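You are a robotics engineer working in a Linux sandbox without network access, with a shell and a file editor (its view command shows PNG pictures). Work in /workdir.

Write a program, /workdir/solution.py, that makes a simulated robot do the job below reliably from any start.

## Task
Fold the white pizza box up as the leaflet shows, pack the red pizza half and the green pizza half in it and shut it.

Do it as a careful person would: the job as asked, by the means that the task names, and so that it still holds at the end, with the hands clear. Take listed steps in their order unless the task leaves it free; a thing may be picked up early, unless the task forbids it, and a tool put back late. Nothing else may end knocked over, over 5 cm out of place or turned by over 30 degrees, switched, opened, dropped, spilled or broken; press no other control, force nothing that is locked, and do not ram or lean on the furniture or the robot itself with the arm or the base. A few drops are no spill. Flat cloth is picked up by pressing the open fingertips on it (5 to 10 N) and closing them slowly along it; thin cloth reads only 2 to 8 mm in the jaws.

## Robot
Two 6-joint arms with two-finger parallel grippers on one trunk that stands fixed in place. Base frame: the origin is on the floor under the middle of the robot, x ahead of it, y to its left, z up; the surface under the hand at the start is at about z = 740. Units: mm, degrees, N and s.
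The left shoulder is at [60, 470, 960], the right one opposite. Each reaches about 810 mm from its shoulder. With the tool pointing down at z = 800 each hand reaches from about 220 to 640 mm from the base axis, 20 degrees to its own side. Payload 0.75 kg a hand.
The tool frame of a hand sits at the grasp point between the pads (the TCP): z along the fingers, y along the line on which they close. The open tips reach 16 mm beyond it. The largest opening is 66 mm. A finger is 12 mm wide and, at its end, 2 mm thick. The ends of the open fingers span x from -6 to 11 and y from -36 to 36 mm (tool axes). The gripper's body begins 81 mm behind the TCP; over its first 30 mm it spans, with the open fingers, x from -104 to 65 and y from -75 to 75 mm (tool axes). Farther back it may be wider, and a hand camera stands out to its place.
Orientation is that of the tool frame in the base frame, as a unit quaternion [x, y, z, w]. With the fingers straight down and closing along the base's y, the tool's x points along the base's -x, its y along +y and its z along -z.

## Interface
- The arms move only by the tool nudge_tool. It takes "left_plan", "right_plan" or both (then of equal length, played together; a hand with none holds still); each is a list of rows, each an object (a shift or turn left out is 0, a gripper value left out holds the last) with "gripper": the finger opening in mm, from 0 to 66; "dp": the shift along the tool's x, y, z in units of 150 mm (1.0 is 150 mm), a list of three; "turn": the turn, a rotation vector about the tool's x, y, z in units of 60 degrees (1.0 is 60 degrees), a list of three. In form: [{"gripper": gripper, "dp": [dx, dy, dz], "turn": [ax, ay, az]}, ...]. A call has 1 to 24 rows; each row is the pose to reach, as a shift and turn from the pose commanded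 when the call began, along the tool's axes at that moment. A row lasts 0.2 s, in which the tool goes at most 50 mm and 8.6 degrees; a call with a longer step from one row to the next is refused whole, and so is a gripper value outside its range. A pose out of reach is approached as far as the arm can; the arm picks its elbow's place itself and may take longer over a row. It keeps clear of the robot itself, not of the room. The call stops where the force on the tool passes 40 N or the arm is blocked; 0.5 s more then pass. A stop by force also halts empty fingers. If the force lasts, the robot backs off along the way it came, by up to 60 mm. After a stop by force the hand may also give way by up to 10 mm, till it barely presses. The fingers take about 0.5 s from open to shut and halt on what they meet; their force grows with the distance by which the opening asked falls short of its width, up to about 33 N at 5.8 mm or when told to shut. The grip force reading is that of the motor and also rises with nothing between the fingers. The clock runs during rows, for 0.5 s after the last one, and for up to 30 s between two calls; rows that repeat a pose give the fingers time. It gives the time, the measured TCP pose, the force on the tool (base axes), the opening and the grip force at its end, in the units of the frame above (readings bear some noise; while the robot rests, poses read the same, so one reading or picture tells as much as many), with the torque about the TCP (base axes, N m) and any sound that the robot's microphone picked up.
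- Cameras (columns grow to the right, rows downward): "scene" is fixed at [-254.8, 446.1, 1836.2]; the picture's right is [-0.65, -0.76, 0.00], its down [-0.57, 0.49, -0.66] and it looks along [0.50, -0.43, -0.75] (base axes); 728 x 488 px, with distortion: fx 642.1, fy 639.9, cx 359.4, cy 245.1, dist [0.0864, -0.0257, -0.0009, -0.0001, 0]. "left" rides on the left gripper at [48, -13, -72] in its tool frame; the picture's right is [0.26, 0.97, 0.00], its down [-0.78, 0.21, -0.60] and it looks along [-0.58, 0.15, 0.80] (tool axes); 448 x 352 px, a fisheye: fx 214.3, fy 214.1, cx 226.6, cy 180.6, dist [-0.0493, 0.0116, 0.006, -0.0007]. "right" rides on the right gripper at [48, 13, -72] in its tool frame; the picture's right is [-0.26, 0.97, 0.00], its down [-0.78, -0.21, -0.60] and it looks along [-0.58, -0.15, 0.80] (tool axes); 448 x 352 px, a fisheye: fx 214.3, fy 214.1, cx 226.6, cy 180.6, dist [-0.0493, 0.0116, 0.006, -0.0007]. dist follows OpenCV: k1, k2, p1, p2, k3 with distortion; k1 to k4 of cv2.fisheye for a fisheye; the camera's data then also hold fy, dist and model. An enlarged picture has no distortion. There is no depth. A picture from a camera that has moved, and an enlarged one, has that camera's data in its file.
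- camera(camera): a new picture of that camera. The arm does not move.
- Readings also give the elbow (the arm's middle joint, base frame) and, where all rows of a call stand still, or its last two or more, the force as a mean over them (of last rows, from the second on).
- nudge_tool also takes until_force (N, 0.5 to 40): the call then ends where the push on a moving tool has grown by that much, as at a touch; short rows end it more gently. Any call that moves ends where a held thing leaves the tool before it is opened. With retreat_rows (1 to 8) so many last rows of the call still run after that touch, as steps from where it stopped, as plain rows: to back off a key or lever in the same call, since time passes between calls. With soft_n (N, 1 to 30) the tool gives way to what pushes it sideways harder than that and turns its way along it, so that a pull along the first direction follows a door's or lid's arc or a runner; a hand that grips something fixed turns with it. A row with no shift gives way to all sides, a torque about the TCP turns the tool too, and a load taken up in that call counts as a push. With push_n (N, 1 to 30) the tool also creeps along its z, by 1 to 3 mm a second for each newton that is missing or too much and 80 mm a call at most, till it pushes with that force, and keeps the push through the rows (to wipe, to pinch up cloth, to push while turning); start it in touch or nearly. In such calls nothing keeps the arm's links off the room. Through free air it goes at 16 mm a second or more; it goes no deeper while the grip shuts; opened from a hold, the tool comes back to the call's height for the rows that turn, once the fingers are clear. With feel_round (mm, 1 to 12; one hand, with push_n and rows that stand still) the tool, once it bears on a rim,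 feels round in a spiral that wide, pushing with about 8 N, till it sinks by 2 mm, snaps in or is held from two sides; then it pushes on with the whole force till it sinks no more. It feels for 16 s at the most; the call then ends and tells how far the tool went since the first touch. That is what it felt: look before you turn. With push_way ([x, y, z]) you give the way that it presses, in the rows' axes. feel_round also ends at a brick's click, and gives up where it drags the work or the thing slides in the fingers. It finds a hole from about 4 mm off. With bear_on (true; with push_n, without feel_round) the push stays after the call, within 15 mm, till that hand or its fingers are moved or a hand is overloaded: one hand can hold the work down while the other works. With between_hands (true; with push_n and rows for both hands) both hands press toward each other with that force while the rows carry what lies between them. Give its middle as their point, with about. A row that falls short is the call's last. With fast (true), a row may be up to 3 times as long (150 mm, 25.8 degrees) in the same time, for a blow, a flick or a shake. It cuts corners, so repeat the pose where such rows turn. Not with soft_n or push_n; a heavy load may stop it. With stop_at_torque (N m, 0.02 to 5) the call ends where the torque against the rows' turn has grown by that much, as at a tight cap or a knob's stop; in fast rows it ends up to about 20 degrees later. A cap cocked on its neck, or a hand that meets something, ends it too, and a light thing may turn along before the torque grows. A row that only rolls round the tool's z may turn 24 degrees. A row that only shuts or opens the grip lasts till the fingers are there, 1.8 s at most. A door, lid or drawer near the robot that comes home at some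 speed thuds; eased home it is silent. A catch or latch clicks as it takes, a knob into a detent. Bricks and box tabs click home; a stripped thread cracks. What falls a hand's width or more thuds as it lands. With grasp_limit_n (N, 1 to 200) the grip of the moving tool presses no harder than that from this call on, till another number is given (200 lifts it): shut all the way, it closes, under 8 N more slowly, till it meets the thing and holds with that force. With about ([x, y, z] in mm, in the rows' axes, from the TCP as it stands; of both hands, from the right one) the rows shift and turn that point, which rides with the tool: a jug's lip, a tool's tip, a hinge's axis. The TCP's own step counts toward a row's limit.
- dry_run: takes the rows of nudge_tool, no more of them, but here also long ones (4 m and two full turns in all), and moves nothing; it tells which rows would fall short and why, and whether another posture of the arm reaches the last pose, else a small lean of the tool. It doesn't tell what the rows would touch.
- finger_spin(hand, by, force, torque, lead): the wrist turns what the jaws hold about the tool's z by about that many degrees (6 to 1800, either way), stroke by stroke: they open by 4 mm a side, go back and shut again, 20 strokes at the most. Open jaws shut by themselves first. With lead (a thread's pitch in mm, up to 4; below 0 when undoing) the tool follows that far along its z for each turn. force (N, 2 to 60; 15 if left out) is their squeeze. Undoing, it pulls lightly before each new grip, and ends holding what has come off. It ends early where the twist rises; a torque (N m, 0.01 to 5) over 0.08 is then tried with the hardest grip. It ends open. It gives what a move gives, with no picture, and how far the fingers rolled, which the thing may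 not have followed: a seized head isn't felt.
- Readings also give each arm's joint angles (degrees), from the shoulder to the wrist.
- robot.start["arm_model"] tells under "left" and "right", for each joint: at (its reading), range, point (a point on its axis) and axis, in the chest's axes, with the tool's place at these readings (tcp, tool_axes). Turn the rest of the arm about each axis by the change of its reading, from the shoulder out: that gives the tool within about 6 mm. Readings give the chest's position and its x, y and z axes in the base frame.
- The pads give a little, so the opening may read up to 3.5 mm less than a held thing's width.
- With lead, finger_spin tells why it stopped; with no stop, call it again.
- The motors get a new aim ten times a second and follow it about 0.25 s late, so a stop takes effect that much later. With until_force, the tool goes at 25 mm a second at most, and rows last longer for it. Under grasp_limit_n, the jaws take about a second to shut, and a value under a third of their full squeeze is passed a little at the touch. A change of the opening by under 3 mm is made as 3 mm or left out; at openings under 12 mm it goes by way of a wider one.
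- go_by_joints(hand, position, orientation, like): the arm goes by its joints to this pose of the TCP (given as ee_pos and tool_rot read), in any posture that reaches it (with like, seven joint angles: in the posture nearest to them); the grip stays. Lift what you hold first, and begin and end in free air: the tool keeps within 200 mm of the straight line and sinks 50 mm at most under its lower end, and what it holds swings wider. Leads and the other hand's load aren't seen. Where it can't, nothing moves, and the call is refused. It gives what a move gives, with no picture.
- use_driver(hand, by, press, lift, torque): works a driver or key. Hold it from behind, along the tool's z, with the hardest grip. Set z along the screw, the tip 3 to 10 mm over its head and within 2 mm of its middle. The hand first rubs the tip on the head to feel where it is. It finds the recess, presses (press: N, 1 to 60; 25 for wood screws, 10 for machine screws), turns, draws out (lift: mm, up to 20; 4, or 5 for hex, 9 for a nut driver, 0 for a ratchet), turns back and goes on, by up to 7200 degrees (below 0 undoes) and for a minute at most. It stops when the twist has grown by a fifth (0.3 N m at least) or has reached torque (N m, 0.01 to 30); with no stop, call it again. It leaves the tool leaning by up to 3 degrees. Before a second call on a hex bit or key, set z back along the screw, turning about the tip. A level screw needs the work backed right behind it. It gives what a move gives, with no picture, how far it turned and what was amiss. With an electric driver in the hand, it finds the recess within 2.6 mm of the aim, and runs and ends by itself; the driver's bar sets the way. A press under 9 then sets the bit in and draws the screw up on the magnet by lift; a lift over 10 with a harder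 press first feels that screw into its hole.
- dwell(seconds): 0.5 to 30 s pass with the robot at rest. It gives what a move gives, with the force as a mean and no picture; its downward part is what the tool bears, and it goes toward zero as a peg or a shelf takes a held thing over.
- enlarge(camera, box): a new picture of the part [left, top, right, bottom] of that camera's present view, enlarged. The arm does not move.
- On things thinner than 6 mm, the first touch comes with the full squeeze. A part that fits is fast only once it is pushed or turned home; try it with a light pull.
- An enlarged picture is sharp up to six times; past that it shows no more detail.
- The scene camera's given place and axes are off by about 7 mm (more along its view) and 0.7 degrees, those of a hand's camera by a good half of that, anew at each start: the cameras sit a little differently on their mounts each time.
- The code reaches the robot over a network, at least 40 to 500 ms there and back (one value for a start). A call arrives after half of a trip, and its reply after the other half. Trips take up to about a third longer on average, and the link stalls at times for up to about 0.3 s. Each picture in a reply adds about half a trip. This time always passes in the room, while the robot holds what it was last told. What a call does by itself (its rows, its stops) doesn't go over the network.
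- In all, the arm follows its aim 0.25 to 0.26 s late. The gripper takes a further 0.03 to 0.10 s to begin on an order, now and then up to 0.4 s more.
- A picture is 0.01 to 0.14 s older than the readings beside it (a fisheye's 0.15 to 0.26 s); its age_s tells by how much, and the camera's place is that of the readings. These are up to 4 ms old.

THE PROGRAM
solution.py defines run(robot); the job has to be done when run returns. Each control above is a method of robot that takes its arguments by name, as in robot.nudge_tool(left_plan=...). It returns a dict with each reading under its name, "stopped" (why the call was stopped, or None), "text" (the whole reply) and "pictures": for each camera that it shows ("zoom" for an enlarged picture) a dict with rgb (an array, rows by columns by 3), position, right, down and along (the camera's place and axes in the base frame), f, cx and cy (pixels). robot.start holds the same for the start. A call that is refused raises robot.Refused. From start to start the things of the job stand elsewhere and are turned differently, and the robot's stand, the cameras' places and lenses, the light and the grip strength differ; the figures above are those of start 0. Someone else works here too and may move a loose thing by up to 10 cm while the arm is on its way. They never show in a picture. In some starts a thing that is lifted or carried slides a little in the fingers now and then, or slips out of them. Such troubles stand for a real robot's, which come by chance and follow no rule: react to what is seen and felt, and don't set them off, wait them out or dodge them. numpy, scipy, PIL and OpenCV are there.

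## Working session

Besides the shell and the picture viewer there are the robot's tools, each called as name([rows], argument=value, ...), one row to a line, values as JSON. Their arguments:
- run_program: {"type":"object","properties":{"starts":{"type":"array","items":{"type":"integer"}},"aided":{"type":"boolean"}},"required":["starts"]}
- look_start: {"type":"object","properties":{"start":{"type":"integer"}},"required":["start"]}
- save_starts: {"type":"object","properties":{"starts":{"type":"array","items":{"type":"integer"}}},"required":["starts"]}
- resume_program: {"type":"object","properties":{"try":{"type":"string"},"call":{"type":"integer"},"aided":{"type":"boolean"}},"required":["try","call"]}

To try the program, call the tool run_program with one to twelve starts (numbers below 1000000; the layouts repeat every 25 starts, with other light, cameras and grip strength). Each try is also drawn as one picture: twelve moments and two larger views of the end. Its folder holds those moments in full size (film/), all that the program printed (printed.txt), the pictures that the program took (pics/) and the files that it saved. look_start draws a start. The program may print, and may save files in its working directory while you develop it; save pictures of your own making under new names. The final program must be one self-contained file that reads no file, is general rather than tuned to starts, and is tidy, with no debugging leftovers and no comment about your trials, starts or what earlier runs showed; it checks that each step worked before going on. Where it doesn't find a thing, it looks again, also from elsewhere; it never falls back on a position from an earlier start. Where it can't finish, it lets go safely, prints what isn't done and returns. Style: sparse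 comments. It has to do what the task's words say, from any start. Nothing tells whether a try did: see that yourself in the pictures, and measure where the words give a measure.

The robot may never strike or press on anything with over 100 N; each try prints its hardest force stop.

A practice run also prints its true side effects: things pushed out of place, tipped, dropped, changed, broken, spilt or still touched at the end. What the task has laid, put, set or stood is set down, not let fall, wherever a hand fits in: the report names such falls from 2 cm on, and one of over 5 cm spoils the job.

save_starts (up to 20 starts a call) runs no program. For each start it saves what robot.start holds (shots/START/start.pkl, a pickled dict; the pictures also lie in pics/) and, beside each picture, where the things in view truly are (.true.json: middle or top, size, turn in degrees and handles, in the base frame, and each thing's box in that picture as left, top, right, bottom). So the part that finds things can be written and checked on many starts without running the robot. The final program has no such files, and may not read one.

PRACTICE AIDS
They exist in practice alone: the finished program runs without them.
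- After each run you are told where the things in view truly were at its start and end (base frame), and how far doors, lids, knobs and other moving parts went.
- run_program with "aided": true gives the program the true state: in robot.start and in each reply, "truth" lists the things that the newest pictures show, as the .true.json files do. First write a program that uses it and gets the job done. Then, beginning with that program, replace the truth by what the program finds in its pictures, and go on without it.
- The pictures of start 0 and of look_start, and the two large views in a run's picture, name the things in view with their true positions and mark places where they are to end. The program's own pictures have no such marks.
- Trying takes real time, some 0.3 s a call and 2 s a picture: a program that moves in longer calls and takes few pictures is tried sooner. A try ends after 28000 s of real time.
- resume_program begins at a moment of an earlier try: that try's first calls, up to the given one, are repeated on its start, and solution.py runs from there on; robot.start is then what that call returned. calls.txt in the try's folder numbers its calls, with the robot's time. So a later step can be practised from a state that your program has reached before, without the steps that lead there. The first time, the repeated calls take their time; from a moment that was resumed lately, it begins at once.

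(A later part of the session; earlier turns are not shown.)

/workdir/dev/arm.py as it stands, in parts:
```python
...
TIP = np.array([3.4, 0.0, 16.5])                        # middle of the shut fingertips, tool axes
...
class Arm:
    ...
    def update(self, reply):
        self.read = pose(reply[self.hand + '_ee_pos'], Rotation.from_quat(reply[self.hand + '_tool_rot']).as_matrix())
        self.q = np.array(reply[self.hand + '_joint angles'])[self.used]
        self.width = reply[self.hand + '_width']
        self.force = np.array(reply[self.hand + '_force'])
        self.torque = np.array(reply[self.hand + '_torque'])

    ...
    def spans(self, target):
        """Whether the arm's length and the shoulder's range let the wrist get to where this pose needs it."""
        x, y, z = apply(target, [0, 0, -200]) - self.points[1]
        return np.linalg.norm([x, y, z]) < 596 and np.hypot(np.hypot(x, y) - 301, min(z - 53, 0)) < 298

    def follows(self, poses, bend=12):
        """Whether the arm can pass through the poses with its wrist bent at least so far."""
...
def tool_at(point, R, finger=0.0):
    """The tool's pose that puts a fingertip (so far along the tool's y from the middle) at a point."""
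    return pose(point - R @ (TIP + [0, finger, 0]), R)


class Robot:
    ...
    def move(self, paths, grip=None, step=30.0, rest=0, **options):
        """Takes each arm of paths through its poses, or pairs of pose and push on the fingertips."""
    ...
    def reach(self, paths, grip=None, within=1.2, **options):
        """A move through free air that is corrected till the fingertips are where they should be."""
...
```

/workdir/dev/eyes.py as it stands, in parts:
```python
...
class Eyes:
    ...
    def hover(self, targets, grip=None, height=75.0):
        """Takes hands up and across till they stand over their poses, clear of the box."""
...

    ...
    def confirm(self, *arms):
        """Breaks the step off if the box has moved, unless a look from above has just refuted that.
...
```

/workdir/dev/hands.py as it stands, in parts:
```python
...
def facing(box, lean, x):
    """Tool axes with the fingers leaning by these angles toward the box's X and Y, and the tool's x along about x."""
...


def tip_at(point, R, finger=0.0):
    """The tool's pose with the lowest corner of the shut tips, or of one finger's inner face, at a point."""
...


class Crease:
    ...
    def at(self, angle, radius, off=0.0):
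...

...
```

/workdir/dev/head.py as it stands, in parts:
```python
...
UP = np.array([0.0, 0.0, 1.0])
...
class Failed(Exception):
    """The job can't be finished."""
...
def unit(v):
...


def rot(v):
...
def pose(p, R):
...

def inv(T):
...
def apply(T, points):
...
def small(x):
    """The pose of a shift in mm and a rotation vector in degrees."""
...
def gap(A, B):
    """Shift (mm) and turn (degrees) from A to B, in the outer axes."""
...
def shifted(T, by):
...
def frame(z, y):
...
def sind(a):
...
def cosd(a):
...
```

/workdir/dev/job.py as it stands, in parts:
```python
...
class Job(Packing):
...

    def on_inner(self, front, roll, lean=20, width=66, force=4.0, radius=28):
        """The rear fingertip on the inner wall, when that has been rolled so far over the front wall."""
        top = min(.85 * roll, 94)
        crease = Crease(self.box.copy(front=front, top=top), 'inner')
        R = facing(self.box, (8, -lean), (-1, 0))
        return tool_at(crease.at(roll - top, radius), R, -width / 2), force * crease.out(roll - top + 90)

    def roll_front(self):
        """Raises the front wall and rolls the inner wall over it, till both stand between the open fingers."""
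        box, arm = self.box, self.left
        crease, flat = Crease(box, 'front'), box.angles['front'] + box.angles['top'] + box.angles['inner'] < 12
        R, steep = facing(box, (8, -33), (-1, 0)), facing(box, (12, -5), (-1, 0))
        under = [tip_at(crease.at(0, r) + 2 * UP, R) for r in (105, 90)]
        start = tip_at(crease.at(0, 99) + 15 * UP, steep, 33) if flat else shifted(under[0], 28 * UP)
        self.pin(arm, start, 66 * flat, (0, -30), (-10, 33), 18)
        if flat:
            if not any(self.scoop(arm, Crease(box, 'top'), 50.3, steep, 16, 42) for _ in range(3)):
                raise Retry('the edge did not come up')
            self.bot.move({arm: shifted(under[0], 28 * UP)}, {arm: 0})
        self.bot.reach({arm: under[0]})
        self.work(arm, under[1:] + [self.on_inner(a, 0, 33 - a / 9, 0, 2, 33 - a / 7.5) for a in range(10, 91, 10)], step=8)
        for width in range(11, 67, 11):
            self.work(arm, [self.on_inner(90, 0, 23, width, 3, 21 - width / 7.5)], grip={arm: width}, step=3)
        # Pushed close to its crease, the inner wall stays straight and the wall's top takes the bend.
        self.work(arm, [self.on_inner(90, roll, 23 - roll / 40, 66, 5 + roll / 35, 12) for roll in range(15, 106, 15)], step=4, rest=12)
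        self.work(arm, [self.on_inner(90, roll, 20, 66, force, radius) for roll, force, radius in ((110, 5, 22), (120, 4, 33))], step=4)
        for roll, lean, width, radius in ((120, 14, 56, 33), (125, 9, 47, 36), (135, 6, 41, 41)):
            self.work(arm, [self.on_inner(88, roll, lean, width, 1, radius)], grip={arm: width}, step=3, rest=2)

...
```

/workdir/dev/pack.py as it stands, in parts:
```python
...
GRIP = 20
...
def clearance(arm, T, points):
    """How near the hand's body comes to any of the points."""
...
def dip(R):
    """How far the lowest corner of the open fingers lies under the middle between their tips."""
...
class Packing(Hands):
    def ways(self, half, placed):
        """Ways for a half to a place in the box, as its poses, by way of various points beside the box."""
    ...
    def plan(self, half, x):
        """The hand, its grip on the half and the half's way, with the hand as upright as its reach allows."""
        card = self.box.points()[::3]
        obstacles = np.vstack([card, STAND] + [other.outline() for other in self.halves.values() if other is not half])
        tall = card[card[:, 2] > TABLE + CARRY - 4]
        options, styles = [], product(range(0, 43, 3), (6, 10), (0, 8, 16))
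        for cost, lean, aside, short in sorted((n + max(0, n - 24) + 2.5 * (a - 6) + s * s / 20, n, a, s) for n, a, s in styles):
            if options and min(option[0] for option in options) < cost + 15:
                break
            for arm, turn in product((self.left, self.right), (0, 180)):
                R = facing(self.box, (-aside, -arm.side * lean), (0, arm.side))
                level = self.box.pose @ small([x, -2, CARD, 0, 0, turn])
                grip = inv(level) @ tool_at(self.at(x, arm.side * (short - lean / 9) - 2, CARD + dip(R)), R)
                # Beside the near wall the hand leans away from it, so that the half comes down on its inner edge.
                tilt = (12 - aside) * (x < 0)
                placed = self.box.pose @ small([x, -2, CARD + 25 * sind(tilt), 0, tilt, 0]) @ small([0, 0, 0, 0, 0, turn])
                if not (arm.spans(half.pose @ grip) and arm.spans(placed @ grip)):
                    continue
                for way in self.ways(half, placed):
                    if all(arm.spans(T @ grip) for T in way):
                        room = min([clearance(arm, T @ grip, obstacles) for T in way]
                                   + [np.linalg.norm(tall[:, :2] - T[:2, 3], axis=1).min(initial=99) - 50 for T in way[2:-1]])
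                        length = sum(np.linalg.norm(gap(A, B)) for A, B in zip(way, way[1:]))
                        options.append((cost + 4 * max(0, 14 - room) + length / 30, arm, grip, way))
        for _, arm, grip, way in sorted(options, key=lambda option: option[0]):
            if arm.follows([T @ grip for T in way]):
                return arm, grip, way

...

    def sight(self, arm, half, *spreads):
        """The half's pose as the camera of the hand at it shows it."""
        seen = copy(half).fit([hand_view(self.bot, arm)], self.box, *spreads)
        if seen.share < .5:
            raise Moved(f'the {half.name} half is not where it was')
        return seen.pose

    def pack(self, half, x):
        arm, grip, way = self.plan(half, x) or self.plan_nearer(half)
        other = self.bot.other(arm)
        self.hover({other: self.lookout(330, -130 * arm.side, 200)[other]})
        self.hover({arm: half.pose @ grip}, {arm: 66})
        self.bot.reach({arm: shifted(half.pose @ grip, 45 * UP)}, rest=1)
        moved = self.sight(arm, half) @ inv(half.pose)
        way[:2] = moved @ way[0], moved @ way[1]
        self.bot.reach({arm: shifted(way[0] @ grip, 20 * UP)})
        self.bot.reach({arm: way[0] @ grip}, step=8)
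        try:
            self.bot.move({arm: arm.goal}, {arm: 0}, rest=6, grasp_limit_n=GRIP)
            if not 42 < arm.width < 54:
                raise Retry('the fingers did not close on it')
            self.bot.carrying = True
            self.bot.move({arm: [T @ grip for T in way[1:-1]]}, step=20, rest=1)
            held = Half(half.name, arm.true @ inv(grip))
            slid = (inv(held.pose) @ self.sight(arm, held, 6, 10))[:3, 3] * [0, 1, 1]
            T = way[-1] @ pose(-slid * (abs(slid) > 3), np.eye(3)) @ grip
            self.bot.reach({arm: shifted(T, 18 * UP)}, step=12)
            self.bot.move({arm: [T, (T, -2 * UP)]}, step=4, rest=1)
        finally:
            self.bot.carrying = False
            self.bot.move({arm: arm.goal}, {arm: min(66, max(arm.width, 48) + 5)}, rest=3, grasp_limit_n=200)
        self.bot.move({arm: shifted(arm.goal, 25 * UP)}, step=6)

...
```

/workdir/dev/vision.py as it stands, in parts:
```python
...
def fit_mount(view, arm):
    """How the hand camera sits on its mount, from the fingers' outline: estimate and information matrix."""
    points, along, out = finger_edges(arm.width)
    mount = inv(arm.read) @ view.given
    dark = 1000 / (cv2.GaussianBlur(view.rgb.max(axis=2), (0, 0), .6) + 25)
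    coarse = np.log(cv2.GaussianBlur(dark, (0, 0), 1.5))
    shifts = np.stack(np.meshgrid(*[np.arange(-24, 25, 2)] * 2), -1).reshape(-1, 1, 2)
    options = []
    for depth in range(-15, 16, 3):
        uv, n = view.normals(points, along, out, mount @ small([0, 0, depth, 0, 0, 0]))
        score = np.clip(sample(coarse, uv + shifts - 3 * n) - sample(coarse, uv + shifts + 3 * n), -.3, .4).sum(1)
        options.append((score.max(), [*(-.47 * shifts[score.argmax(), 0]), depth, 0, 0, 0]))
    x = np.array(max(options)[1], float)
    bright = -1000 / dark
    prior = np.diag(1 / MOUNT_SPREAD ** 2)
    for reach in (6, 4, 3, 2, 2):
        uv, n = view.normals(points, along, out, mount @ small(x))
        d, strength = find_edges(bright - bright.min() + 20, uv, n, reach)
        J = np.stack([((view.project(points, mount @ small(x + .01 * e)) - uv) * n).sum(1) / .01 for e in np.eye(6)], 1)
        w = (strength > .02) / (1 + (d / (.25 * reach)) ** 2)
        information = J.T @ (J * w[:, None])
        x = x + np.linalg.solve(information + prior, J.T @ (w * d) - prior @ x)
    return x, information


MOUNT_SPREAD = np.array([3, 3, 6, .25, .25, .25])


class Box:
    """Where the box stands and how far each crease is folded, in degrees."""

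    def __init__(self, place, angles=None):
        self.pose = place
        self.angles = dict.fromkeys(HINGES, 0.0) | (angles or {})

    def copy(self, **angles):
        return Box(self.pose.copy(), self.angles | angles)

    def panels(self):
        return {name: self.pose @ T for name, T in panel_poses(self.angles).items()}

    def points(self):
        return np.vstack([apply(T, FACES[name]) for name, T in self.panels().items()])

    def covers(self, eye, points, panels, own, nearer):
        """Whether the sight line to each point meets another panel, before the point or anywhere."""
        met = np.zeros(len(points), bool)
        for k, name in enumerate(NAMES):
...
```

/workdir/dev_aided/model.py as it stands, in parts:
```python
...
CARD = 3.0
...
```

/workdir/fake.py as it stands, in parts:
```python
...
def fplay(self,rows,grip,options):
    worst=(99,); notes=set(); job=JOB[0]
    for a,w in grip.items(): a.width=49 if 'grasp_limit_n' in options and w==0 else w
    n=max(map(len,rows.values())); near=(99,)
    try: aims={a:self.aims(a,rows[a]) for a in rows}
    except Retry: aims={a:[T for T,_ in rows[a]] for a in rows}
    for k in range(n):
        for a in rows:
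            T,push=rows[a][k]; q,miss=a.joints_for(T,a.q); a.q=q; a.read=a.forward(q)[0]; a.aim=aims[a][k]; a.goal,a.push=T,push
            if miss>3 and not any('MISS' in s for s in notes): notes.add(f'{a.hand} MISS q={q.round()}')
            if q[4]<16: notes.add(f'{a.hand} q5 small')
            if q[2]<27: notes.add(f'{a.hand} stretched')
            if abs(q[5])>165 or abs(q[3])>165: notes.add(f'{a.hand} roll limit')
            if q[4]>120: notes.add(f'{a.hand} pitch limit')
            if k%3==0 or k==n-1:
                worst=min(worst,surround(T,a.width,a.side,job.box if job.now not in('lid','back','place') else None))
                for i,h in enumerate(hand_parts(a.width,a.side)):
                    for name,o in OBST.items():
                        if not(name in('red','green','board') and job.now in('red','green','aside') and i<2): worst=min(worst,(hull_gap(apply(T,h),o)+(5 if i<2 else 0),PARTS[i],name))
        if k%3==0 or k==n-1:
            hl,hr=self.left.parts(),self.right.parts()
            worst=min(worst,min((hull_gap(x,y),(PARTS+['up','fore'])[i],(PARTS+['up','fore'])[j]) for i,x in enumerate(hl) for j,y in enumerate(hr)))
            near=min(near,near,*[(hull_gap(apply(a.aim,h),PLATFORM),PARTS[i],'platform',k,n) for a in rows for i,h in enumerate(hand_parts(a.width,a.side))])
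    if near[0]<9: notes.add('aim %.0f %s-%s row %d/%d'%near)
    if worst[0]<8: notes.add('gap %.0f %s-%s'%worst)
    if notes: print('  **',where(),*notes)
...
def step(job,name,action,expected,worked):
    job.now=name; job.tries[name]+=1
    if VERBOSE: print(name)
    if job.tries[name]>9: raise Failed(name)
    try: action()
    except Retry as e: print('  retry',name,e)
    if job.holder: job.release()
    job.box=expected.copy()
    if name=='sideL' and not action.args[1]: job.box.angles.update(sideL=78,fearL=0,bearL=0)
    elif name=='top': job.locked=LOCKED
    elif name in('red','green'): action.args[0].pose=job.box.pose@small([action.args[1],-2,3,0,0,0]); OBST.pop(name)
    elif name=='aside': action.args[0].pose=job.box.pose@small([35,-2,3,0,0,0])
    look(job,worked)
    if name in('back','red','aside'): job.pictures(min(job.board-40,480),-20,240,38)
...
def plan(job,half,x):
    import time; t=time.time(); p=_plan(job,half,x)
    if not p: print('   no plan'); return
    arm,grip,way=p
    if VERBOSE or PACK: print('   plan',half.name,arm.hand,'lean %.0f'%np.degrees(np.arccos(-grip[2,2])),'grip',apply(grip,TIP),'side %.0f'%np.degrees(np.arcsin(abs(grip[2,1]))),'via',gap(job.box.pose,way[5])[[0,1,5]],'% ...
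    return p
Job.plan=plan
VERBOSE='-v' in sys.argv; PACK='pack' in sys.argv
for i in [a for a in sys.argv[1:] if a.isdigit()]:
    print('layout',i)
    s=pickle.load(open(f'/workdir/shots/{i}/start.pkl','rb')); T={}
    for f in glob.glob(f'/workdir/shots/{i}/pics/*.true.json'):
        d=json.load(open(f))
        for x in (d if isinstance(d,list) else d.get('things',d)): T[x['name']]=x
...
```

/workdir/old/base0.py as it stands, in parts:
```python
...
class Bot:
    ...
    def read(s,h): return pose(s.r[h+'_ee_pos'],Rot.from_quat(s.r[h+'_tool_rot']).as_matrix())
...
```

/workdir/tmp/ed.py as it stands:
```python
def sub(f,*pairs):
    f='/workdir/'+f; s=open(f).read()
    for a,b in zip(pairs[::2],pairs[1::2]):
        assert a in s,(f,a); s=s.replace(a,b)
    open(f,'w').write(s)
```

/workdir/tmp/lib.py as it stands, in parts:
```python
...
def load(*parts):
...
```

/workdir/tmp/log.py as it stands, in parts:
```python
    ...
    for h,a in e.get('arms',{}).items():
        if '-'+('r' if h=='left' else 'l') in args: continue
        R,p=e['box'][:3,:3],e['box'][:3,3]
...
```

```bash
cd /workdir && python3 - <<'E'
import sys; sys.path.insert(0,'tmp')
from ed import sub
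s=open('dev/pack.py').read()
a=s.index("        options, styles = [], product(range(0, 43, 3)"); b=s.index("    def sight(self")
s=s[:a]+'''        options = []
        for lean, arm, turn in product(range(0, 31, 3), (self.left, self.right), (0, 180)):
            if options and min(option[0] for option in options) < lean + 15:
                break
            R = facing(self.box, (-6, -arm.side * lean), (0, arm.side))
            level = self.box.pose @ small([x, -2, CARD, 0, 0, turn])
            grip = inv(level) @ tool_at(self.at(x, -arm.side * lean / 9 - 2, CARD + dip(R)), R)
            # Beside the near wall the hand leans away from it, so that the half comes down on its inner edge.
            tilt = 6 * (x < 0)
            placed = self.box.pose @ small([x, -2, CARD + 25 * sind(tilt), 0, tilt, 0]) @ small([0, 0, 0, 0, 0, turn])
            if not (arm.spans(half.pose @ grip) and arm.spans(placed @ grip)):
                continue
            for way in self.ways(half, placed):
                if all(arm.spans(T @ grip) for T in way):
                    room = min([clearance(arm, T @ grip, obstacles) for T in way]
                               + [np.linalg.norm(tall[:, :2] - T[:2, 3], axis=1).min(initial=99) - 50 for T in way[2:-1]])
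                    length = sum(np.linalg.norm(gap(A, B)) for A, B in zip(way, way[1:]))
                    options.append((lean + 4 * max(0, 14 - room) + length / 30, arm, grip, way))
        for _, arm, grip, way in sorted(options, key=lambda option: option[0]):
            if arm.follows([T @ grip for T in way]):
                return arm, grip, way

    def plan_nearer(self, half):
        """A slanting grip and a short way that bring a half which lies too far off into better reach."""
        styles = product(range(20, 53, 2), range(0, 11, 2), (0, 5, 10, 15), (self.left, self.right))
        for lean, aside, twist, arm in sorted(styles, key=lambda s: s[0] + max(0, s[0] - 44) + s[1] ** 2 / 2 + s[2] ** 2 / 4):
            out = unit((half.pose[:3, 3] - arm.points[1]) * [1, 1, 0])
            axis = half.pose[:3, 1] * np.sign(half.pose[:3, 1] @ out)
            off = np.degrees(np.arcsin(np.cross(axis, out)[2]))
            turn = rot(UP * np.radians(np.clip(off, -twist, twist)))
            along = turn @ axis
            R = rot(along * np.radians(aside * np.sign(off))) @ frame(sind(lean) * along - cosd(lean) * UP, np.cross(UP, along))
            middle = apply(half.pose, [-25, 0, dip(R)]) + 25 * turn @ half.pose[:3, 0] + lean / 12 * axis
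            grip = inv(half.pose) @ tool_at(middle, R)
            end = pose(half.pose[:3, 3] - [34, 0, 0], rot(UP * np.radians(np.clip(off, -25, 25))) @ half.pose[:3, :3])
            way = [half.pose, shifted(half.pose, 12 * UP), shifted(end, 12 * UP), end]
            if all(arm.spans(T @ grip) for T in way) and arm.follows([T @ grip for T in way]):
                return arm, grip, way
        raise Failed(f'no hand reaches the {half.name} half')

'''+s[b:]
s=s.replace('''        try:
            self.bot.move({arm: arm.goal}, {arm: 0}, rest=6, grasp_limit_n=GRIP)
''','''        self.bot.move({arm: (arm.goal, -3 * UP)}, rest=2)
        try:
            self.bot.move({arm: (arm.goal, arm.push)}, {arm: 0}, rest=6, grasp_limit_n=GRIP)
''')
open('dev/pack.py','w').write(s)
sub('fake.py',"""    elif name in('red','green'): action.args[0].pose=job.box.pose@small([action.args[1],-2,3,0,0,0]); OBST.pop(name)
""","""    elif name in('red','green') and FETCH: action.args[0].pose=FETCH.pop()
    elif name in('red','green'): action.args[0].pose=job.box.pose@small([action.args[1],-2,3,0,0,0]); OBST.pop(name)
""","Job.plan=plan\n","""Job.plan=plan
FETCH=[]; _nearer=Job.plan_nearer
def nearer(job,half):
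    arm,grip,way=p=_nearer(job,half); FETCH.append(way[-1])
    print('   plan FETCH',half.name,arm.hand,'lean %.0f'%np.degrees(np.arccos(-grip[2,2])),'side %.0f'%np.degrees(np.arcsin(abs(grip[2,1]))),'twist %.0f'%np.degrees(np.arctan(abs(grip[1,1]/grip[0,1]))),'x up %.2f'%grip[2,0]); return p
Job.plan_nearer=nearer
""","    if not p: print('   no plan'); return","    if not p: return","'grip',apply(grip,TIP),'side %.0f'%np.degrees(np.arcsin(abs(grip[2,1]))),'via',gap(job.box.pose,way[5])[[0,1,5]],'%.1fs'%(time.time()-t))",")")
E
./mk && (OMP_NUM_THREADS=1 python3 fake.py $(seq 0 12) pack > tmp/f1.txt & OMP_NUM_THREADS=1 python3 fake.py $(seq 13 24) pack > tmp/f2.txt; wait); cat tmp/f1.txt tmp/f2.txt | cut -c1-110 | awk '/layout/{printf "\n%s:", $2; next}{printf " | %s", $0}' | sed 's/  */ /g; s/plan //g' | cut -c1-330
```

```text
0: | FETCH red right lean 38 side 2 twist 5 x up -0.62 | red right lean 22 | green right lean 13
1: | red left lean 16 | FETCH green left lean 44 side 2 twist 0 x up -0.69 | ** pack:1370 left q5 small | ** pack:1373 left q5 small | ** pack:1374 left q5 small | green left lean 25
2: | red right lean 8 | green right lean 25
3: | red left lean 11 | FETCH green left lean 38 side 2 twist 5 x up -0.62 | green left lean 22
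4: | FETCH red left lean 44 side 4 twist 5 x up -0.69 | ** pack:1370 left q5 small | ** pack:1373 left q5 small | ** pack:1374 left q5 small | red left lean 22 | FETCH green right lean 40 side 2 twist 0 x up -0.64 | green right lean 25
5: | FETCH red left lean 46 side 4 twist 5 x up -0.72 | red left lean 22 | green right lean 27
6: | red right lean 11 | green right lean 19
7: | red right lean 8 | green right lean 22
8: | FETCH red right lean 44 side 4 twist 5 x up -0.69 | ** pack:1365 right q5 small | ** pack:1369 right q5 small | ** pack:1370 right q5 small | ** pack:1373 right q5 small | ** pack:1374 right q5 small | red right lean 25 | green right lean 19
9: | red left lean 19 | FETCH green right lean 40 side 2 twist 0 x up -0.64 | green right lean 22
10: | red right lean 22 | FETCH green right lean 44 side 2 twist 0 x up -0.69 | ** pack:1365 right q5 small | ** pack:1369 right q5 small | ** pack:1370 right q5 small | ** pack:1373 right q5 small | ** pack:1374 right q5 small | green right lean 27
11: | red left lean 19 | green right lean 22
12: | red left lean 11 | FETCH green left lean 42 side 2 twist 5 x up -0.67 | green left lean 22
13: | red left lean 6 | green left lean 13
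14: | red left lean 8 | green left lean 30
15: | red left lean 13 | green left lean 30
16: | red left lean 13 | FETCH green right lean 40 side 2 twist 0 x up -0.64 | ** pack:1370 gap 5 cam-sideL | ** pack:1373 gap 5 cam-sideL | green right lean 19
17: | red left lean 6 | green left lean 22
18: | red left lean 13 | FETCH green left lean 40 side 2 twist 0 x up -0.64 | green left lean 22
19: | red left lean 19 | green right lean 11
20: | red left lean 19 | green right lean 16
21: | red left lean 13 | FETCH green left lean 38 side 2 twist 0 x up -0.62 | green left lean 19
22: | red left lean 6 | green left lean 30
23: | red left lean 25 | FETCH green right lean 42 side 4 twist 5 x up -0.67 | green right lean 22
24: | red left lean 13 | FETCH green left lean 40 side 4 twist 5 x up -0.64 | green left lean 25
```

```bash
cd /workdir && python3 - <<'E'
import sys; sys.path.insert(0,'tmp')
from ed import sub
sub('dev/pack.py','''            end = pose(half.pose[:3, 3] - [34, 0, 0], rot(UP * np.radians(np.clip(off, -25, 25))) @ half.pose[:3, :3])
            way = [half.pose, shifted(half.pose, 12 * UP), shifted(end, 12 * UP), end]
            if all(arm.spans(T @ grip) for T in way) and arm.follows([T @ grip for T in way]):
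                return arm, grip, way
''','''            for nearer, most in ((34, 25), (34, 15), (22, 25), (22, 15), (34, 0)) * int(arm.spans(half.pose @ grip)):
                end = pose(half.pose[:3, 3] - [nearer, 0, 0], rot(UP * np.radians(np.clip(off, -most, most))) @ half.pose[:3, :3])
                way = [half.pose, shifted(half.pose, 12 * UP), shifted(end, 12 * UP), end]
                if clearance(arm, end @ grip, card) > 10 and arm.follows([T @ grip for T in way], 15):
                    return arm, grip, way
''','''        styles = product(range(20, 53, 2), range(0, 11, 2), (0, 5, 10, 15), (self.left, self.right))
''','''        card = self.box.points()
        styles = product(range(20, 53, 2), range(0, 11, 2), (0, 5, 10, 15), (self.left, self.right))
''')
sub('fake.py',"if q[4]<16: notes.add(f'{a.hand} q5 small')","if q[4]<13: notes.add(f'{a.hand} q5<{(q[4]//4+1)*4:.0f}')")
E
./mk && (OMP_NUM_THREADS=1 python3 fake.py 0 1 3 4 5 8 9 pack > tmp/f1.txt & OMP_NUM_THREADS=1 python3 fake.py 10 12 16 18 21 23 24 pack > tmp/f2.txt; wait); cat tmp/f1.txt tmp/f2.txt | cut -c1-110 | awk '/layout/{printf "\n%s:", $2; next}{printf " | %s", $0}' | sed 's/  */ /g; s/plan //g; s/x up -0...//g' | cut -c1-330
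```

```text
0: | FETCH red right lean 38 side 2 twist 5  | red right lean 22 | green right lean 13
1: | red left lean 16 | FETCH green left lean 44 side 2 twist 0  | green left lean 25
3: | red left lean 11 | FETCH green left lean 38 side 2 twist 5  | green left lean 22
4: | FETCH red left lean 44 side 4 twist 5  | red left lean 22 | FETCH green right lean 40 side 2 twist 0  | green right lean 25
5: | FETCH red left lean 46 side 4 twist 5  | red left lean 22 | green right lean 27
8: | FETCH red right lean 44 side 4 twist 5  | red right lean 27 | green right lean 19
9: | red left lean 19 | FETCH green right lean 40 side 2 twist 0  | green right lean 22
10: | red right lean 22 | FETCH green right lean 44 side 2 twist 0  | green right lean 25
12: | red left lean 11 | FETCH green left lean 42 side 2 twist 5  | green left lean 22
16: | red left lean 13 | FETCH green right lean 40 side 2 twist 0  | green right lean 22
18: | red left lean 13 | FETCH green left lean 40 side 2 twist 0  | green left lean 22
21: | red left lean 13 | FETCH green left lean 38 side 2 twist 0  | green left lean 19
23: | red left lean 25 | FETCH green right lean 42 side 4 twist 5  | green right lean 22
24: | red left lean 13 | FETCH green left lean 40 side 4 twist 5  | green left lean 25
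```

```bash
cd /workdir && ./mk @068_start212/27 @068_start204/27 @068_start219/32 @068_start202/58 @068_start202/61 @068_start208/17 @068_start208/51 @068_start200/23 "STOP='top'"
```

```text
068_start212 call 254 clock 407.9 [['254', '408.1', 's', 'camera']]
068_start204 call 249 clock 480.6 [['249', '481.3', 's', 'camera']]
068_start219 call 278 clock 547.3 [['278', '548.2', 's', 'camera']]
068_start202 call 572 clock 1028.9 [['572', '1029.7', 's', 'camera']]
068_start202 call 598 clock 1088.4 [['598', '1089.0', 's', 'camera']]
068_start208 call 169 clock 307.5 [['169', '308.1', 's', 'camera']]
068_start208 call 501 clock 892.1 [['501', '892.6', 's', 'camera']]
068_start200 call 214 clock 386.8 [['214', '387.4', 's', 'camera']]
```

resume_program(try="068_start212", call=254, aided=true)

```text
start 212: the program ran to its end; ended at 796 s after 223 calls; force stops 0; side effects: none; picture: runs/069_start212/film.png
truly, at the start (base frame, mm): white pizza box middle [371.0, -109.0, 741.0], turned 179.0 degrees; red pizza half middle [589.0, 130.0, 756.0], turned 96.0 degrees; white pizza box inside top [371.0, -110.0, 743.0], turned 179.0 degrees; green pizza half middle [597.0, 40.0, 756.0], turned -84.0 degrees; white pizza box back wall middle [369.0, -201.0, 741.0], turned to -0.0 degrees (shut 90.0, open 0.0); white pizza box right back ear middle [270.0, -198.0, 741.0], turned to 0.0 degrees (shut 90.0, open 0.0); white pizza box right side middle [272.0, -106.0, 741.0], turned to -0.0 degrees (shut 90.0, open 0.0); white pizza box inner wall middle [375.0, 34.0, 741.0], turned to 0.0 degrees (shut 90.0, open 0.0); white pizza box wall top middle [374.0, 9.0, 741.0], turned to -0.0 degrees (shut 90.0, open 0.0); white pizza box lid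 middle [367.0, -287.0, 741.0], turned to 0.0 degrees (shut 90.0, open 0.0); white pizza box right front ear middle [274.0, -12.0, 741.0], turned to -0.0 degrees (shut 90.0, open 0.0); white pizza box right lid wing middle [278.0, -288.0, 741.0], turned to 0.0 degrees (shut 90.0, open 0.0); white pizza box front wall middle [373.0, -17.0, 741.0], turned to -0.0 degrees (shut 90.0, open 0.0); white pizza box left back ear middle [468.0, -202.0, 741.0], turned to 0.0 degrees (shut 90.0, open 0.0); white pizza box left side middle [470.0, -111.0, 741.0], turned to -0.0 degrees (shut 90.0, open 0.0); white pizza box left lid wing middle [456.0, -292.0, 741.0], turned to 0.0 degrees (shut 90.0, open 0.0)
truly, at the end (base frame, mm): white pizza box middle [364.0, 40.0, 742.0], turned -178.0 degrees; red pizza half middle [589.0, 130.0, 756.0], turned 96.0 degrees; white pizza box inside top [364.0, 39.0, 743.0], turned -178.0 degrees; green pizza half middle [597.0, 40.0, 756.0], turned -84.0 degrees; white pizza box inner wall middle [361.0, 118.0, 793.0], turned to 76.8 degrees (shut 90.0, open 0.0); white pizza box right front ear middle [314.0, 105.0, 763.0], turned to 89.4 degrees (shut 90.0, open 0.0); white pizza box front wall middle [361.0, 123.0, 759.0], turned to 52.1 degrees (shut 90.0, open 0.0); white pizza box left front ear middle [409.0, 108.0, 763.0], turned to 89.3 degrees (shut 90.0, open 0.0); white pizza box right side middle [288.0, 38.0, 764.0], turned to 91.9 degrees (shut 90.0, open 0.0); white pizza box lid middle [369.0, -138.0, 742.0], turned to 0.0 degrees (shut 90.0, open 0.0); white pizza box right lid wing middle [280.0, -143.0, 742.0], turned to 0.1 degrees (shut 90.0, open 0.0); white pizza box left side middle [439.0, 43.0, 764.0], turned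 to 91.9 degrees (shut 90.0, open 0.0); white pizza box right back ear middle [315.0, -26.0, 763.0], turned to 90.6 degrees (shut 90.0, open 0.0); white pizza box lid flap middle [371.0, -220.0, 742.0], turned to 0.0 degrees (shut 90.0, open 0.0); white pizza box back wall middle [366.0, -51.0, 742.0], turned to -0.0 degrees (shut 90.0, open 0.0); white pizza box left back ear middle [416.0, -24.0, 763.0], turned to 89.0 degrees (shut 90.0, open 0.0)
truly, parts that move: white pizza box back wall turns from 90 (shut) to 0 (open) degrees: -0 at the start, -0.2 to 1.6 on the way, -0 at the end; white pizza box right back ear turns from 90 (shut) to 0 (open) degrees: 0 at the start, -68.8 to 155.3 on the way, 90.6 at the end; white pizza box right side turns from 90 (shut) to 0 (open) degrees: -0 at the start, -0 to 157.7 on the way, 91.9 at the end; white pizza box inner wall turns from 90 (shut) to 0 (open) degrees: 0 at the start, 0 to 134 on the way, 76.8 at the end; white pizza box wall top turns from 90 (shut) to 0 (open) degrees: -0 at the start, -0 to 73.2 on the way, 27.1 at the end; white pizza box lid turns from 90 (shut) to 0 (open) degrees: 0 at the start, -0.1 to 0.1 on the way, 0 at the end; white pizza box right front ear turns from 90 (shut) to 0 (open) degrees: -0 at the start, -68.9 to 158.3 on the way, 89.4 at the end; white pizza box right lid wing turns from 90 (shut) to 0 (open) degrees: 0 at the start, 0 to 0.1 on the way, 0.1 at the end
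resume 27 407.9 408.1
   stop 288 fold_front:1475 row 3 (left hand): the held thing left the tool; the co
   stop 290 fold_front:1481 row 3 (left hand): the held thing left the tool; the co
30 front =52 top=49 inner=56 c0  !top:41>49 inner:63>56;    stop 321 fold_front:1481 row 4 (left hand): the held thing left the tool; the co
33 front =53 inner=62 c0  !inner:70>62; 36 front =51 [-4.  3.  1.] c0  !top:34>50 inner:76>59; 39 front =51 [-6.  4.  1.] c0  !top:29>45 inner:77>61; 42 front =50 c0  !top:28>48 inner:77>57; 45 front =51 c0  !top:27>45 inner:77>59; 46 front  c0  !top:27>45 inner:77>59; Giving up: the step "front" keeps failing.
Not done: folding the box, clicking the tabs home, packing the red half, packing the green half, shutting the box.
```

```bash
cd /workdir && python3 tmp/log.py 069 front -l 277-306 | cut -c1-200 >/dev/null; python3 tmp/log.py 069 front -r 0-0; sed -i "s/if '-'+('r' if h=='left' else 'l') in args: continue/if '-'+('l' if h=='left' else 'r') in args: continue/" tmp/log.py; python3 tmp/log.py 069 front -r 270-303 | cut -c1-200
```

```text
270 scoop:1175     | l tip 3 112 44 err -1 -11 10 P 0 -16 1 F -3 11 2 w66 || 2 -0 
271 scoop:1182     | l tip 4 140 44 err -0 -1 -0 P 0 0 0 F 4 -7 -5 w66 || 2 -0 inner=4 top=14
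272 roll_front:1448 | l tip 5 175 32 err 1 2 0 P 0 0 0 F 1 -2 3 w0 || 2 -0 
273 roll_front:1449 | l tip 5 174 4 err 2 2 1 P 0 0 0 F -5 3 4 w0 || 2 -0 
274 roll_front:1449 | l tip 3 173 3 err -0 1 -0 P 0 0 0 F -4 2 4 w0 || 2 -0 
275 roll_front:1450 | l tip -0 71 75 err -0 0 0 P 0 -2 0 F -5 8 2 w0 || 2 -0 inner=11 top=28 front=75
276 roll_front:1452 | l tip -1 71 72 err -1 -4 2 P 0 -3 0 F 2 -3 2 w11 || 2 -0 top=25 front=81
277 roll_front:1452 | l tip -1 76 70 err -1 -5 2 P 0 -3 0 F 6 -6 -2 w22 || 2 -0 inner=9
278 roll_front:1452 | l tip -1 82 66 err -1 -4 2 P 0 -3 0 F 6 -4 -3 w33 || 2 -0 front=83
279 roll_front:1452 | l tip -1 87 62 err -1 -4 2 P 0 -3 0 F 5 -5 0 w44 || 2 -0 top=23
280 roll_front:1452 | l tip -1 91 59 err -1 -5 2 P 0 -3 0 F -1 -1 6 w55 || 2 -0 front=85
281 roll_front:1452 | l tip -1 96 55 err -1 -5 3 P 0 -3 0 F 0 0 4 w66 || 2 -0 
282 roll_front:1454
283 roll_front:1454 | l tip -0 80 33 err -0 -1 -0 P -0 2 -8 F -6 5 13 w66 || 2 -0 top=72 front=91 inner=39 fearR=95 fearL=95 sideL=87
284 roll_front:1455 | l tip 2 65 18 err 2 2 -1 P 0 2 -3 F -4 4 7 w66 || 2 -0 top=71 inner=57 fearL=93 fearR=93
285 roll_front:1457 | l tip 1 61 26 err 1 0 1 P -0 0 -1 F -4 6 4 w56 || 2 -0 top=72 front=86 inner=52 fearL=89 fearR=89
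286 roll_front:1457 | l tip 0 56 25 err 0 -0 1 P 0 1 -1 F -4 7 4 w47 || 2 -0 inner=54
287 roll_front:1457 | l tip -0 50 18 err -0 -3 1 P 0 1 -1 F -5 5 3 w42 || 2 -0 inner=59
288 fold_front:1475 stopped in row 3 (left hand): the held thing left the tool; 
289 fold_front:1475 | l tip -1 54 9 err -1 -1 1 P 0 1 -1 F -4 4 3 w37 || 2 -0 inner=74 top=68
290 fold_front:1481 stopped in row 3 (left hand): the held thing left the tool; 
291 fold_front:1481 | l tip -1 58 8 err -1 1 -1 P 0 0 0 F -1 3 -4 w26 || 2 1 inner=91 front=88 top=66
292 fold_front:1481 | l tip -0 65 7 err -0 6 -2 P 0 0 3 F 0 0 0 w8 || 2 1 front=90 inner=111 top=69
293 fold_front:1486 | l tip 0 65 6 err 0 -1 -3 P 0 0 -25 F 5 -9 29 w9 || 2 1 top=71
294 fold_front:1487 | l tip -0 65 7 err -0 -1 -2 P 0 0 0 F 2 -5 1 w9 || 2 1 inner=109 bearL=91
295 fold_front:1489 | l tip -1 67 7 err -1 1 -2 P 0 0 0 F 6 -8 -4 w66 || 2 1 front=52 inner=63 top=41
296 fold_front:1490 | l tip -1 68 66 err -1 2 -3 P 0 0 0 F 0 0 -5 w66 || 2 1 
297 release:1148   | l tip -1 68 66 err -1 2 -3 P 0 0 0 F 1 -0 -5 w66 || 2 1 
298 hover:998      | l tip -1 67 122 err -1 1 -4 P 0 0 0 F 0 -1 -4 w66 || 2 1 
299 hover:999      | l tip -40 80 213 err -0 -0 -2 P 0 0 0 F 4 -8 -2 w66 || 2 1 
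300 withdraw:1011  | l tip -41 80 214 err -1 0 -1 P 0 0 0 F 6 -7 -1 w66 || 2 1 
303 withdraw:1016  | l tip -41 80 214 err -1 -0 -1 P 0 0 0 F 1 -2 -2 w66 || 2 1 
```

```bash
cd /workdir && python3 - <<'E'
import sys; sys.path.insert(0,'tmp')
from ed import sub
sub('dev/job.py','3, 21 - width / 7.5)]','3, 21 - width / 4.7)]',
'''66, 5 + roll / 35, 12) for roll in range(15, 106, 15)], step=4, rest=12)''','''66, 4 + roll / 12, 7) for roll in range(15, 121, 15)], step=4, rest=12)''',
'''((110, 5, 22), (120, 4, 33))''','''((110, 6, 18), (120, 4, 33))''')
E
./mk @068_start212/27 @068_start204/27 @068_start219/32 @068_start202/58 @068_start202/61 @068_start208/17 @068_start208/51 @068_start200/23 "STOP='front'" >/dev/null
```

```text
(no output)
```

resume_program(try="068_start212", call=254, aided=true)

```text
start 212: the program ran to its end; ended at 462 s after 35 calls; force stops 1, the hardest at 40 N; side effects: none; picture: runs/070_start212/film.png
truly, at the start (base frame, mm): white pizza box middle [371.0, -109.0, 741.0], turned 179.0 degrees; red pizza half middle [589.0, 130.0, 756.0], turned 96.0 degrees; white pizza box inside top [371.0, -110.0, 743.0], turned 179.0 degrees; green pizza half middle [597.0, 40.0, 756.0], turned -84.0 degrees; white pizza box back wall middle [369.0, -201.0, 741.0], turned to -0.0 degrees (shut 90.0, open 0.0); white pizza box right back ear middle [270.0, -198.0, 741.0], turned to 0.0 degrees (shut 90.0, open 0.0); white pizza box right side middle [272.0, -106.0, 741.0], turned to -0.0 degrees (shut 90.0, open 0.0); white pizza box inner wall middle [375.0, 34.0, 741.0], turned to 0.0 degrees (shut 90.0, open 0.0); white pizza box wall top middle [374.0, 9.0, 741.0], turned to -0.0 degrees (shut 90.0, open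 0.0); white pizza box lid middle [367.0, -287.0, 741.0], turned to 0.0 degrees (shut 90.0, open 0.0); white pizza box right front ear middle [274.0, -12.0, 741.0], turned to -0.0 degrees (shut 90.0, open 0.0); white pizza box right lid wing middle [278.0, -288.0, 741.0], turned to 0.0 degrees (shut 90.0, open 0.0); white pizza box front wall middle [373.0, -17.0, 741.0], turned to -0.0 degrees (shut 90.0, open 0.0); white pizza box left back ear middle [468.0, -202.0, 741.0], turned to 0.0 degrees (shut 90.0, open 0.0); white pizza box left side middle [470.0, -111.0, 741.0], turned to -0.0 degrees (shut 90.0, open 0.0); white pizza box left lid wing middle [456.0, -292.0, 741.0], turned to 0.0 degrees (shut 90.0, open 0.0)
truly, at the end (base frame, mm): white pizza box middle [379.0, -7.0, 742.0], turned -180.0 degrees; red pizza half middle [589.0, 130.0, 756.0], turned 96.0 degrees; white pizza box inside top [379.0, -9.0, 743.0], turned -180.0 degrees; green pizza half middle [597.0, 40.0, 756.0], turned -84.0 degrees; white pizza box inner wall middle [379.0, 87.0, 806.0], turned to 7.0 degrees (shut 90.0, open 0.0); white pizza box wall top middle [379.0, 90.0, 780.0], turned to 37.0 degrees (shut 90.0, open 0.0); white pizza box right front ear middle [330.0, 57.0, 766.0], turned to 92.7 degrees (shut 90.0, open 0.0); white pizza box front wall middle [379.0, 76.0, 759.0], turned to 51.9 degrees (shut 90.0, open 0.0); white pizza box right back ear middle [328.0, -73.0, 765.0], turned to 90.6 degrees (shut 90.0, open 0.0); white pizza box left front ear middle [429.0, 59.0, 766.0], turned to 89.5 degrees (shut 90.0, open 0.0); white pizza box lid middle [381.0, -186.0, 742.0], turned to -0.0 degrees (shut 90.0, open 0.0); white pizza box left back ear middle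 [433.0, -73.0, 766.0], turned to 89.0 degrees (shut 90.0, open 0.0); white pizza box back wall middle [380.0, -99.0, 742.0], turned to -0.0 degrees (shut 90.0, open 0.0); white pizza box right lid wing middle [292.0, -189.0, 742.0], turned to 0.1 degrees (shut 90.0, open 0.0); white pizza box right side middle [302.0, -8.0, 764.0], turned to 86.8 degrees (shut 90.0, open 0.0); white pizza box lid flap middle [381.0, -267.0, 742.0], turned to 0.1 degrees (shut 90.0, open 0.0)
truly, parts that move: white pizza box back wall turns from 90 (shut) to 0 (open) degrees: -0 at the start, -0 to 0.1 on the way, -0 at the end; white pizza box right back ear turns from 90 (shut) to 0 (open) degrees: 0 at the start, 0 to 90.7 on the way, 90.6 at the end; white pizza box right side turns from 90 (shut) to 0 (open) degrees: -0 at the start, -0 to 87 on the way, 86.8 at the end; white pizza box inner wall turns from 90 (shut) to 0 (open) degrees: 0 at the start, 0 to 14.9 on the way, 7 at the end; white pizza box wall top turns from 90 (shut) to 0 (open) degrees: -0 at the start, -0 to 67.8 on the way, 37 at the end; white pizza box lid turns from 90 (shut) to 0 (open) degrees: 0 at the start, -0.1 to 0.1 on the way, -0 at the end; white pizza box right front ear turns from 90 (shut) to 0 (open) degrees: -0 at the start, -0 to 104.1 on the way, 92.7 at the end; white pizza box right lid wing turns from 90 (shut) to 0 (open) degrees: 0 at the start, 0 to 0.1 on the way, 0.1 at the end
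resume 27 407.9 408.1
   stop 280 roll_front:1455<fold_front:1474 row 4 (left hand): the force on the tool passed its lim
front: stopped in row 4 (left hand): the force on the tool passed its limit at 40 N (the readings are from after the stop); the commanded pose is now the measured one
30 front =54 top=20 inner=23 [  2. -37.   0.] c0  !top:37>20 inner:7>23;
```

```bash
cd /workdir && python3 tmp/log.py 070 front -r 281-297 | cut -c1-200
```

```text
281 release:1148   | l tip 2 81 41 err 0 -1 0 P 0 0 0 F 1 -0 3 w66 || 4 -4  stops so far: 1, the hardest at 40 N
282 hover:998      | l tip 1 84 94 err -0 2 -4 P 0 0 0 F 0 1 -5 w66 || 3 -36 inner=7 top=37 front=52 fearR=93 fearL=90 stops so far: 1, the hardest at 40 N
283 hover:999      | l tip -42 81 211 err -2 1 -4 P 0 0 0 F 1 1 -4 w66 || 3 -36  stops so far: 1, the hardest at 40 N
284 withdraw:1011  | l tip -40 82 213 err -1 2 -2 P 0 0 0 F -2 1 -3 w66 || 3 -36  stops so far: 1, the hardest at 40 N
287 withdraw:1016  | l tip -40 80 213 err -0 -0 -2 P 0 0 0 F -7 6 -2 w66 || 3 -36  stops so far: 1, the hardest at 40 N
```

```bash
cd /workdir && python3 tmp/log.py 070 front 273-281 | cut -c1-260; ls runs/070*/film; python3 - <<'E'
import pickle,glob
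L=pickle.load(open(glob.glob('/workdir/runs/070*/log.pkl')[0],'rb'))
print([e['text'] for e in L if e['n']==280][0])
E
```

```text
273 roll_front:1452 | l tip 0 72 72 err 0 -3 2 P 0 -3 0 F 1 -0 3 w11 | r tip 0 -28 5 err 1 -2 -1 P -0 2 -18 F -3 -7 16 w0 || 2 -2 
274 roll_front:1452 | l tip 0 77 68 err 0 -4 2 P 0 -3 0 F 1 0 3 w22 | r tip 0 -28 5 err 1 -2 -1 P -0 2 -18 F -3 -6 16 w0 || 2 -2 top=25 front=82
275 roll_front:1452 | l tip 0 81 64 err 0 -5 2 P 0 -3 0 F 0 0 4 w33 | r tip 0 -28 5 err 1 -2 -1 P -0 2 -18 F -2 -6 16 w0 || 2 -2 front=84
276 roll_front:1452 | l tip 1 86 59 err 1 -5 2 P 0 -3 0 F 1 -0 4 w44 | r tip 0 -28 5 err 1 -2 -1 P -0 2 -18 F -2 -5 17 w0 || 2 -2 inner=4 top=23
277 roll_front:1452 | l tip -0 91 53 err -0 -5 1 P 0 -3 0 F 0 -0 4 w54 | r tip 0 -28 5 err 1 -2 -1 P -0 2 -18 F -2 -5 17 w0 || 2 -2 front=87
278 roll_front:1452 | l tip -0 97 50 err -0 -4 3 P 0 -3 0 F 1 -1 4 w66 | r tip 0 -28 5 err 1 -2 -1 P -0 2 -18 F -2 -4 15 w0 || 2 -2 
279 roll_front:1454 | l tip 0 85 39 err 0 -1 7 P 0 7 -12 F -7 4 28 w66 | r tip 1 -28 5 err 2 -2 -1 P -0 -4 -18 F 2 4 24 w0 || 2 -2 top=67 front=91 inner=14 fearR=104 fearL=100
280 roll_front:1455 | l tip 1 82 40 err 0 0 0 P 0 0 0 F 2 -1 4 w65 | r tip 2 -29 6 err 0 0 0 P 0 0 0 F 0 -2 3 w0 || 4 -3  stops so far: 1, the hardest at 40 N stopped in row 4 (left hand): the force on the tool passed i
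281 release:1148   | r tip 2 -30 12 err 0 -1 -6 P 0 0 0 F 7 6 -5 w0 | l tip 2 81 41 err 0 -1 0 P 0 0 0 F 1 -0 3 w66 || 4 -4 fearR=102 stops so far: 1, the hardest at 40 N
00_408s.png
01_408s.png
02_431s.png
03_431s.png
04_431s.png
05_431s.png
06_458s.png
07_458s.png
08_458s.png
09_458s.png
10_462s.png
11_462s.png
clock: 451.1
left_ee_pos: [380.1, 117.5, 797.1]
left_tool_rot: [-0.015, 0.981, -0.181, 0.068]
left_force: [2.1, -1.2, 3.6]
left_torque: [-0.12, 0.16, -0.16]
left_width: 65.3
left_finger_force: 0.0
left_joint angles: [43.9, 28.5, 0.0, 106.9, 21.5, 25.9, 27.7]
left_elbow: [201.0, 334.1, 1194.8]
right_ee_pos: [385.0, -12.7, 760.5]
right_tool_rot: [0.719, 0.626, 0.151, -0.262]
right_force: [0.2, -1.7, 2.9]
right_torque: [-0.04, 0.04, 0.12]
right_width: 0.0
right_finger_force: 25.7
right_joint angles: [44.8, 47.4, 0.0, 83.2, 49.4, 39.2, 106.1]
right_elbow: [245.9, -286.2, 1118.9]
left joints allow a turn about the tool's z of: [200.0, -140.0]
right joints allow a turn about the tool's z of: [70.0, -280.0]
chest position: [-0.3, -0.0, 959.9]
chest axes: [[1.0, -0.0001, 0.0002], [0.0001, 1.0, 0.0], [-0.0002, 0.0, 1.0]]
stops so far: 1, the hardest at 40 N
stopped in row 4 (left hand): the force on the tool passed its limit at 40 N (the readings are from after the stop); the commanded pose is now the measured one
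```

```bash
cd /workdir && cat > tmp/t_roll.py <<'E'
import sys,pickle,glob,numpy as np
for f in sorted(sum([glob.glob(f'/workdir/runs/{r}*/log.pkl') for r in sys.argv[1:]],[])):
    L=pickle.load(open(f,'rb')); A={}; seq=[]; out=[]
    for e in L:
        if 'truth' in e: A.update(e['truth'][1])
        if e['now']=='front' and e['name']=='nudge_tool' and 'arms' in e and 'left' in e['arms']: seq.append((e['where'].split(':')[0],e['rows'],dict(A),e['arms']['left']['width'],e['arms']['left']['tip'][2]-740))
    s=f.split('/')[-2]; n=0
    for i,(w,rows,a,width,z) in enumerate(seq):
        fti=lambda a:'%.0f/%.0f/%.0f'%(a['front'],a['top'],a['inner'])
        se=lambda a:'side %.0f %.0f ear %.0f %.0f'%tuple(a.get(k,0) for k in('sideL','sideR','fearL','fearR'))
        if w=='roll_front' and width>60 and z<35 and a['front']>60 and not n: n=1; s+=' before '+se(seq[0][2])+' | rolled '+fti(a)+' '+se(a)
        if w=='fold_front' and (i+1==len(seq) or seq[i+1][0]!='fold_front') and n==1: n=2; s+=' | held '+fti(seq[i-3][2])+' end '+fti(a)
    print(s[:330])
E
python3 tmp/t_roll.py 066 067 068 069
```

```text
066_start206 before side 86 85 ear 91 94 | rolled 90/92/30 side 89 90 ear 93 94 | held 90/75/105 end 90/78/101
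066_start219
067_start203 before side 87 86 ear 90 92 | rolled 91/98/21 side 92 91 ear 92 93 | held 90/77/103 end 90/79/100
067_start210 before side 85 87 ear 89 93 | rolled 90/90/33 side 89 89 ear 90 94 | held 89/78/90 end 52/57/52
067_start213 before side 88 87 ear 90 93 | rolled 90/90/31 side 89 89 ear 90 93 | held 90/76/104 end 90/77/102
067_start219 before side 88 87 ear 90 93 | rolled 91/72/52 side 87 87 ear 94 94 | held 90/75/106 end 90/75/104
068_start200 before side 84 87 ear 90 92 | rolled 91/56/68 side 85 87 ear 94 96 | held 90/61/119 end 52/32/69
068_start201 before side 86 87 ear 91 93 | rolled 90/76/47 side 88 88 ear 93 93 | held 90/74/106 end 90/74/105
068_start202 before side 88 86 ear 90 92 | rolled 91/98/24 side 90 90 ear 91 93 | held 90/73/107 end 90/78/101
068_start204 before side 86 87 ear 90 93 | rolled 89/59/67 side 86 87 ear 92 93 | held 90/65/115 end 52/36/67
068_start207 before side 88 86 ear 90 94 | rolled 90/75/52 side 88 88 ear 90 94 | held 90/74/106 end 90/74/105
068_start208 before side 86 87 ear 90 94 | rolled 90/91/30 side 89 89 ear 90 94 | held 90/79/101 end 89/80/99
068_start212 before side 84 87 ear 89 93 | rolled 91/53/74 side 85 87 ear 94 94 | held 90/28/127 end 90/34/125
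068_start219 before side 86 86 ear 90 93 | rolled 91/65/60 side 86 87 ear 94 94 | held 90/72/108 end 52/41/63
069_start212 before side 84 87 ear 89 93 | rolled 91/72/39 side 87 87 ear 95 95 | held 90/71/109 end 52/41/63
```

```bash
cd /workdir
python3 - <<'E'
import sys; sys.path.insert(0,'tmp')
from ed import sub
sub('dev/job.py','3, 21 - width / 4.7)]','3, 21 - width / 7.5)]',
'''66, 4 + roll / 12, 7) for roll in range(15, 121, 15)], step=4, rest=12)''','''66, 4 + roll / 35, 13) for roll in range(15, 106, 15)], step=4, rest=8)''',
'''((110, 6, 18), (120, 4, 33))''','''((110, 5, 22), (120, 4, 33))''',
'''    def on_inner(self''','''    def square(self):
        """Pushes both sides upright; if they lean out, their ears stand too high for the wall to roll over them."""
        inward = {arm: -arm.side * self.box.pose[:3, 0] for arm in (self.left, self.right)}
        poses = {self.left: tip_at(self.at(83, 25, 37), facing(self.box, (5, -15), (-1, 0))),
                 self.right: tip_at(self.at(-81, -25, 37), facing(self.box, (5, 20), (0, 1)))}
        beside = {arm: shifted(T, -15 * inward[arm]) for arm, T in poses.items()}
        self.hover(beside, dict.fromkeys(poses, 0))
        self.confirm(self.left, self.right)
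        self.bot.reach(beside, within=2)
        self.bot.move({arm: [T, (T, 4 * inward[arm])] for arm, T in poses.items()}, step=4, rest=5)
        self.bot.move(beside, step=5)

    def on_inner(self''',
'''        box, arm = self.box, self.left
        (self.catch_front''','''        box, arm = self.box, self.left
        self.square()
        (self.catch_front''')
E
./mk && OMP_NUM_THREADS=1 python3 fake.py 12 19 | cut -c1-150;  ./mk @068_start212/27 @068_start204/27 @068_start219/32 @068_start202/58 @068_start202/61 @068_start208/17 @068_start208/51 @068_start200/23 "STOP='front'" >/dev/null
```

```text
layout 12
   plan FETCH green left lean 42 side 2 twist 5 x up -0.67
layout 19
  ** fold_ear:1425 left q5<12 left q5<16
  ** fold_ear:1428 left q5<12
  ** turn_up:1199<fold_panel:1224<fold_wing:1517 gap 8 cam-f+
```

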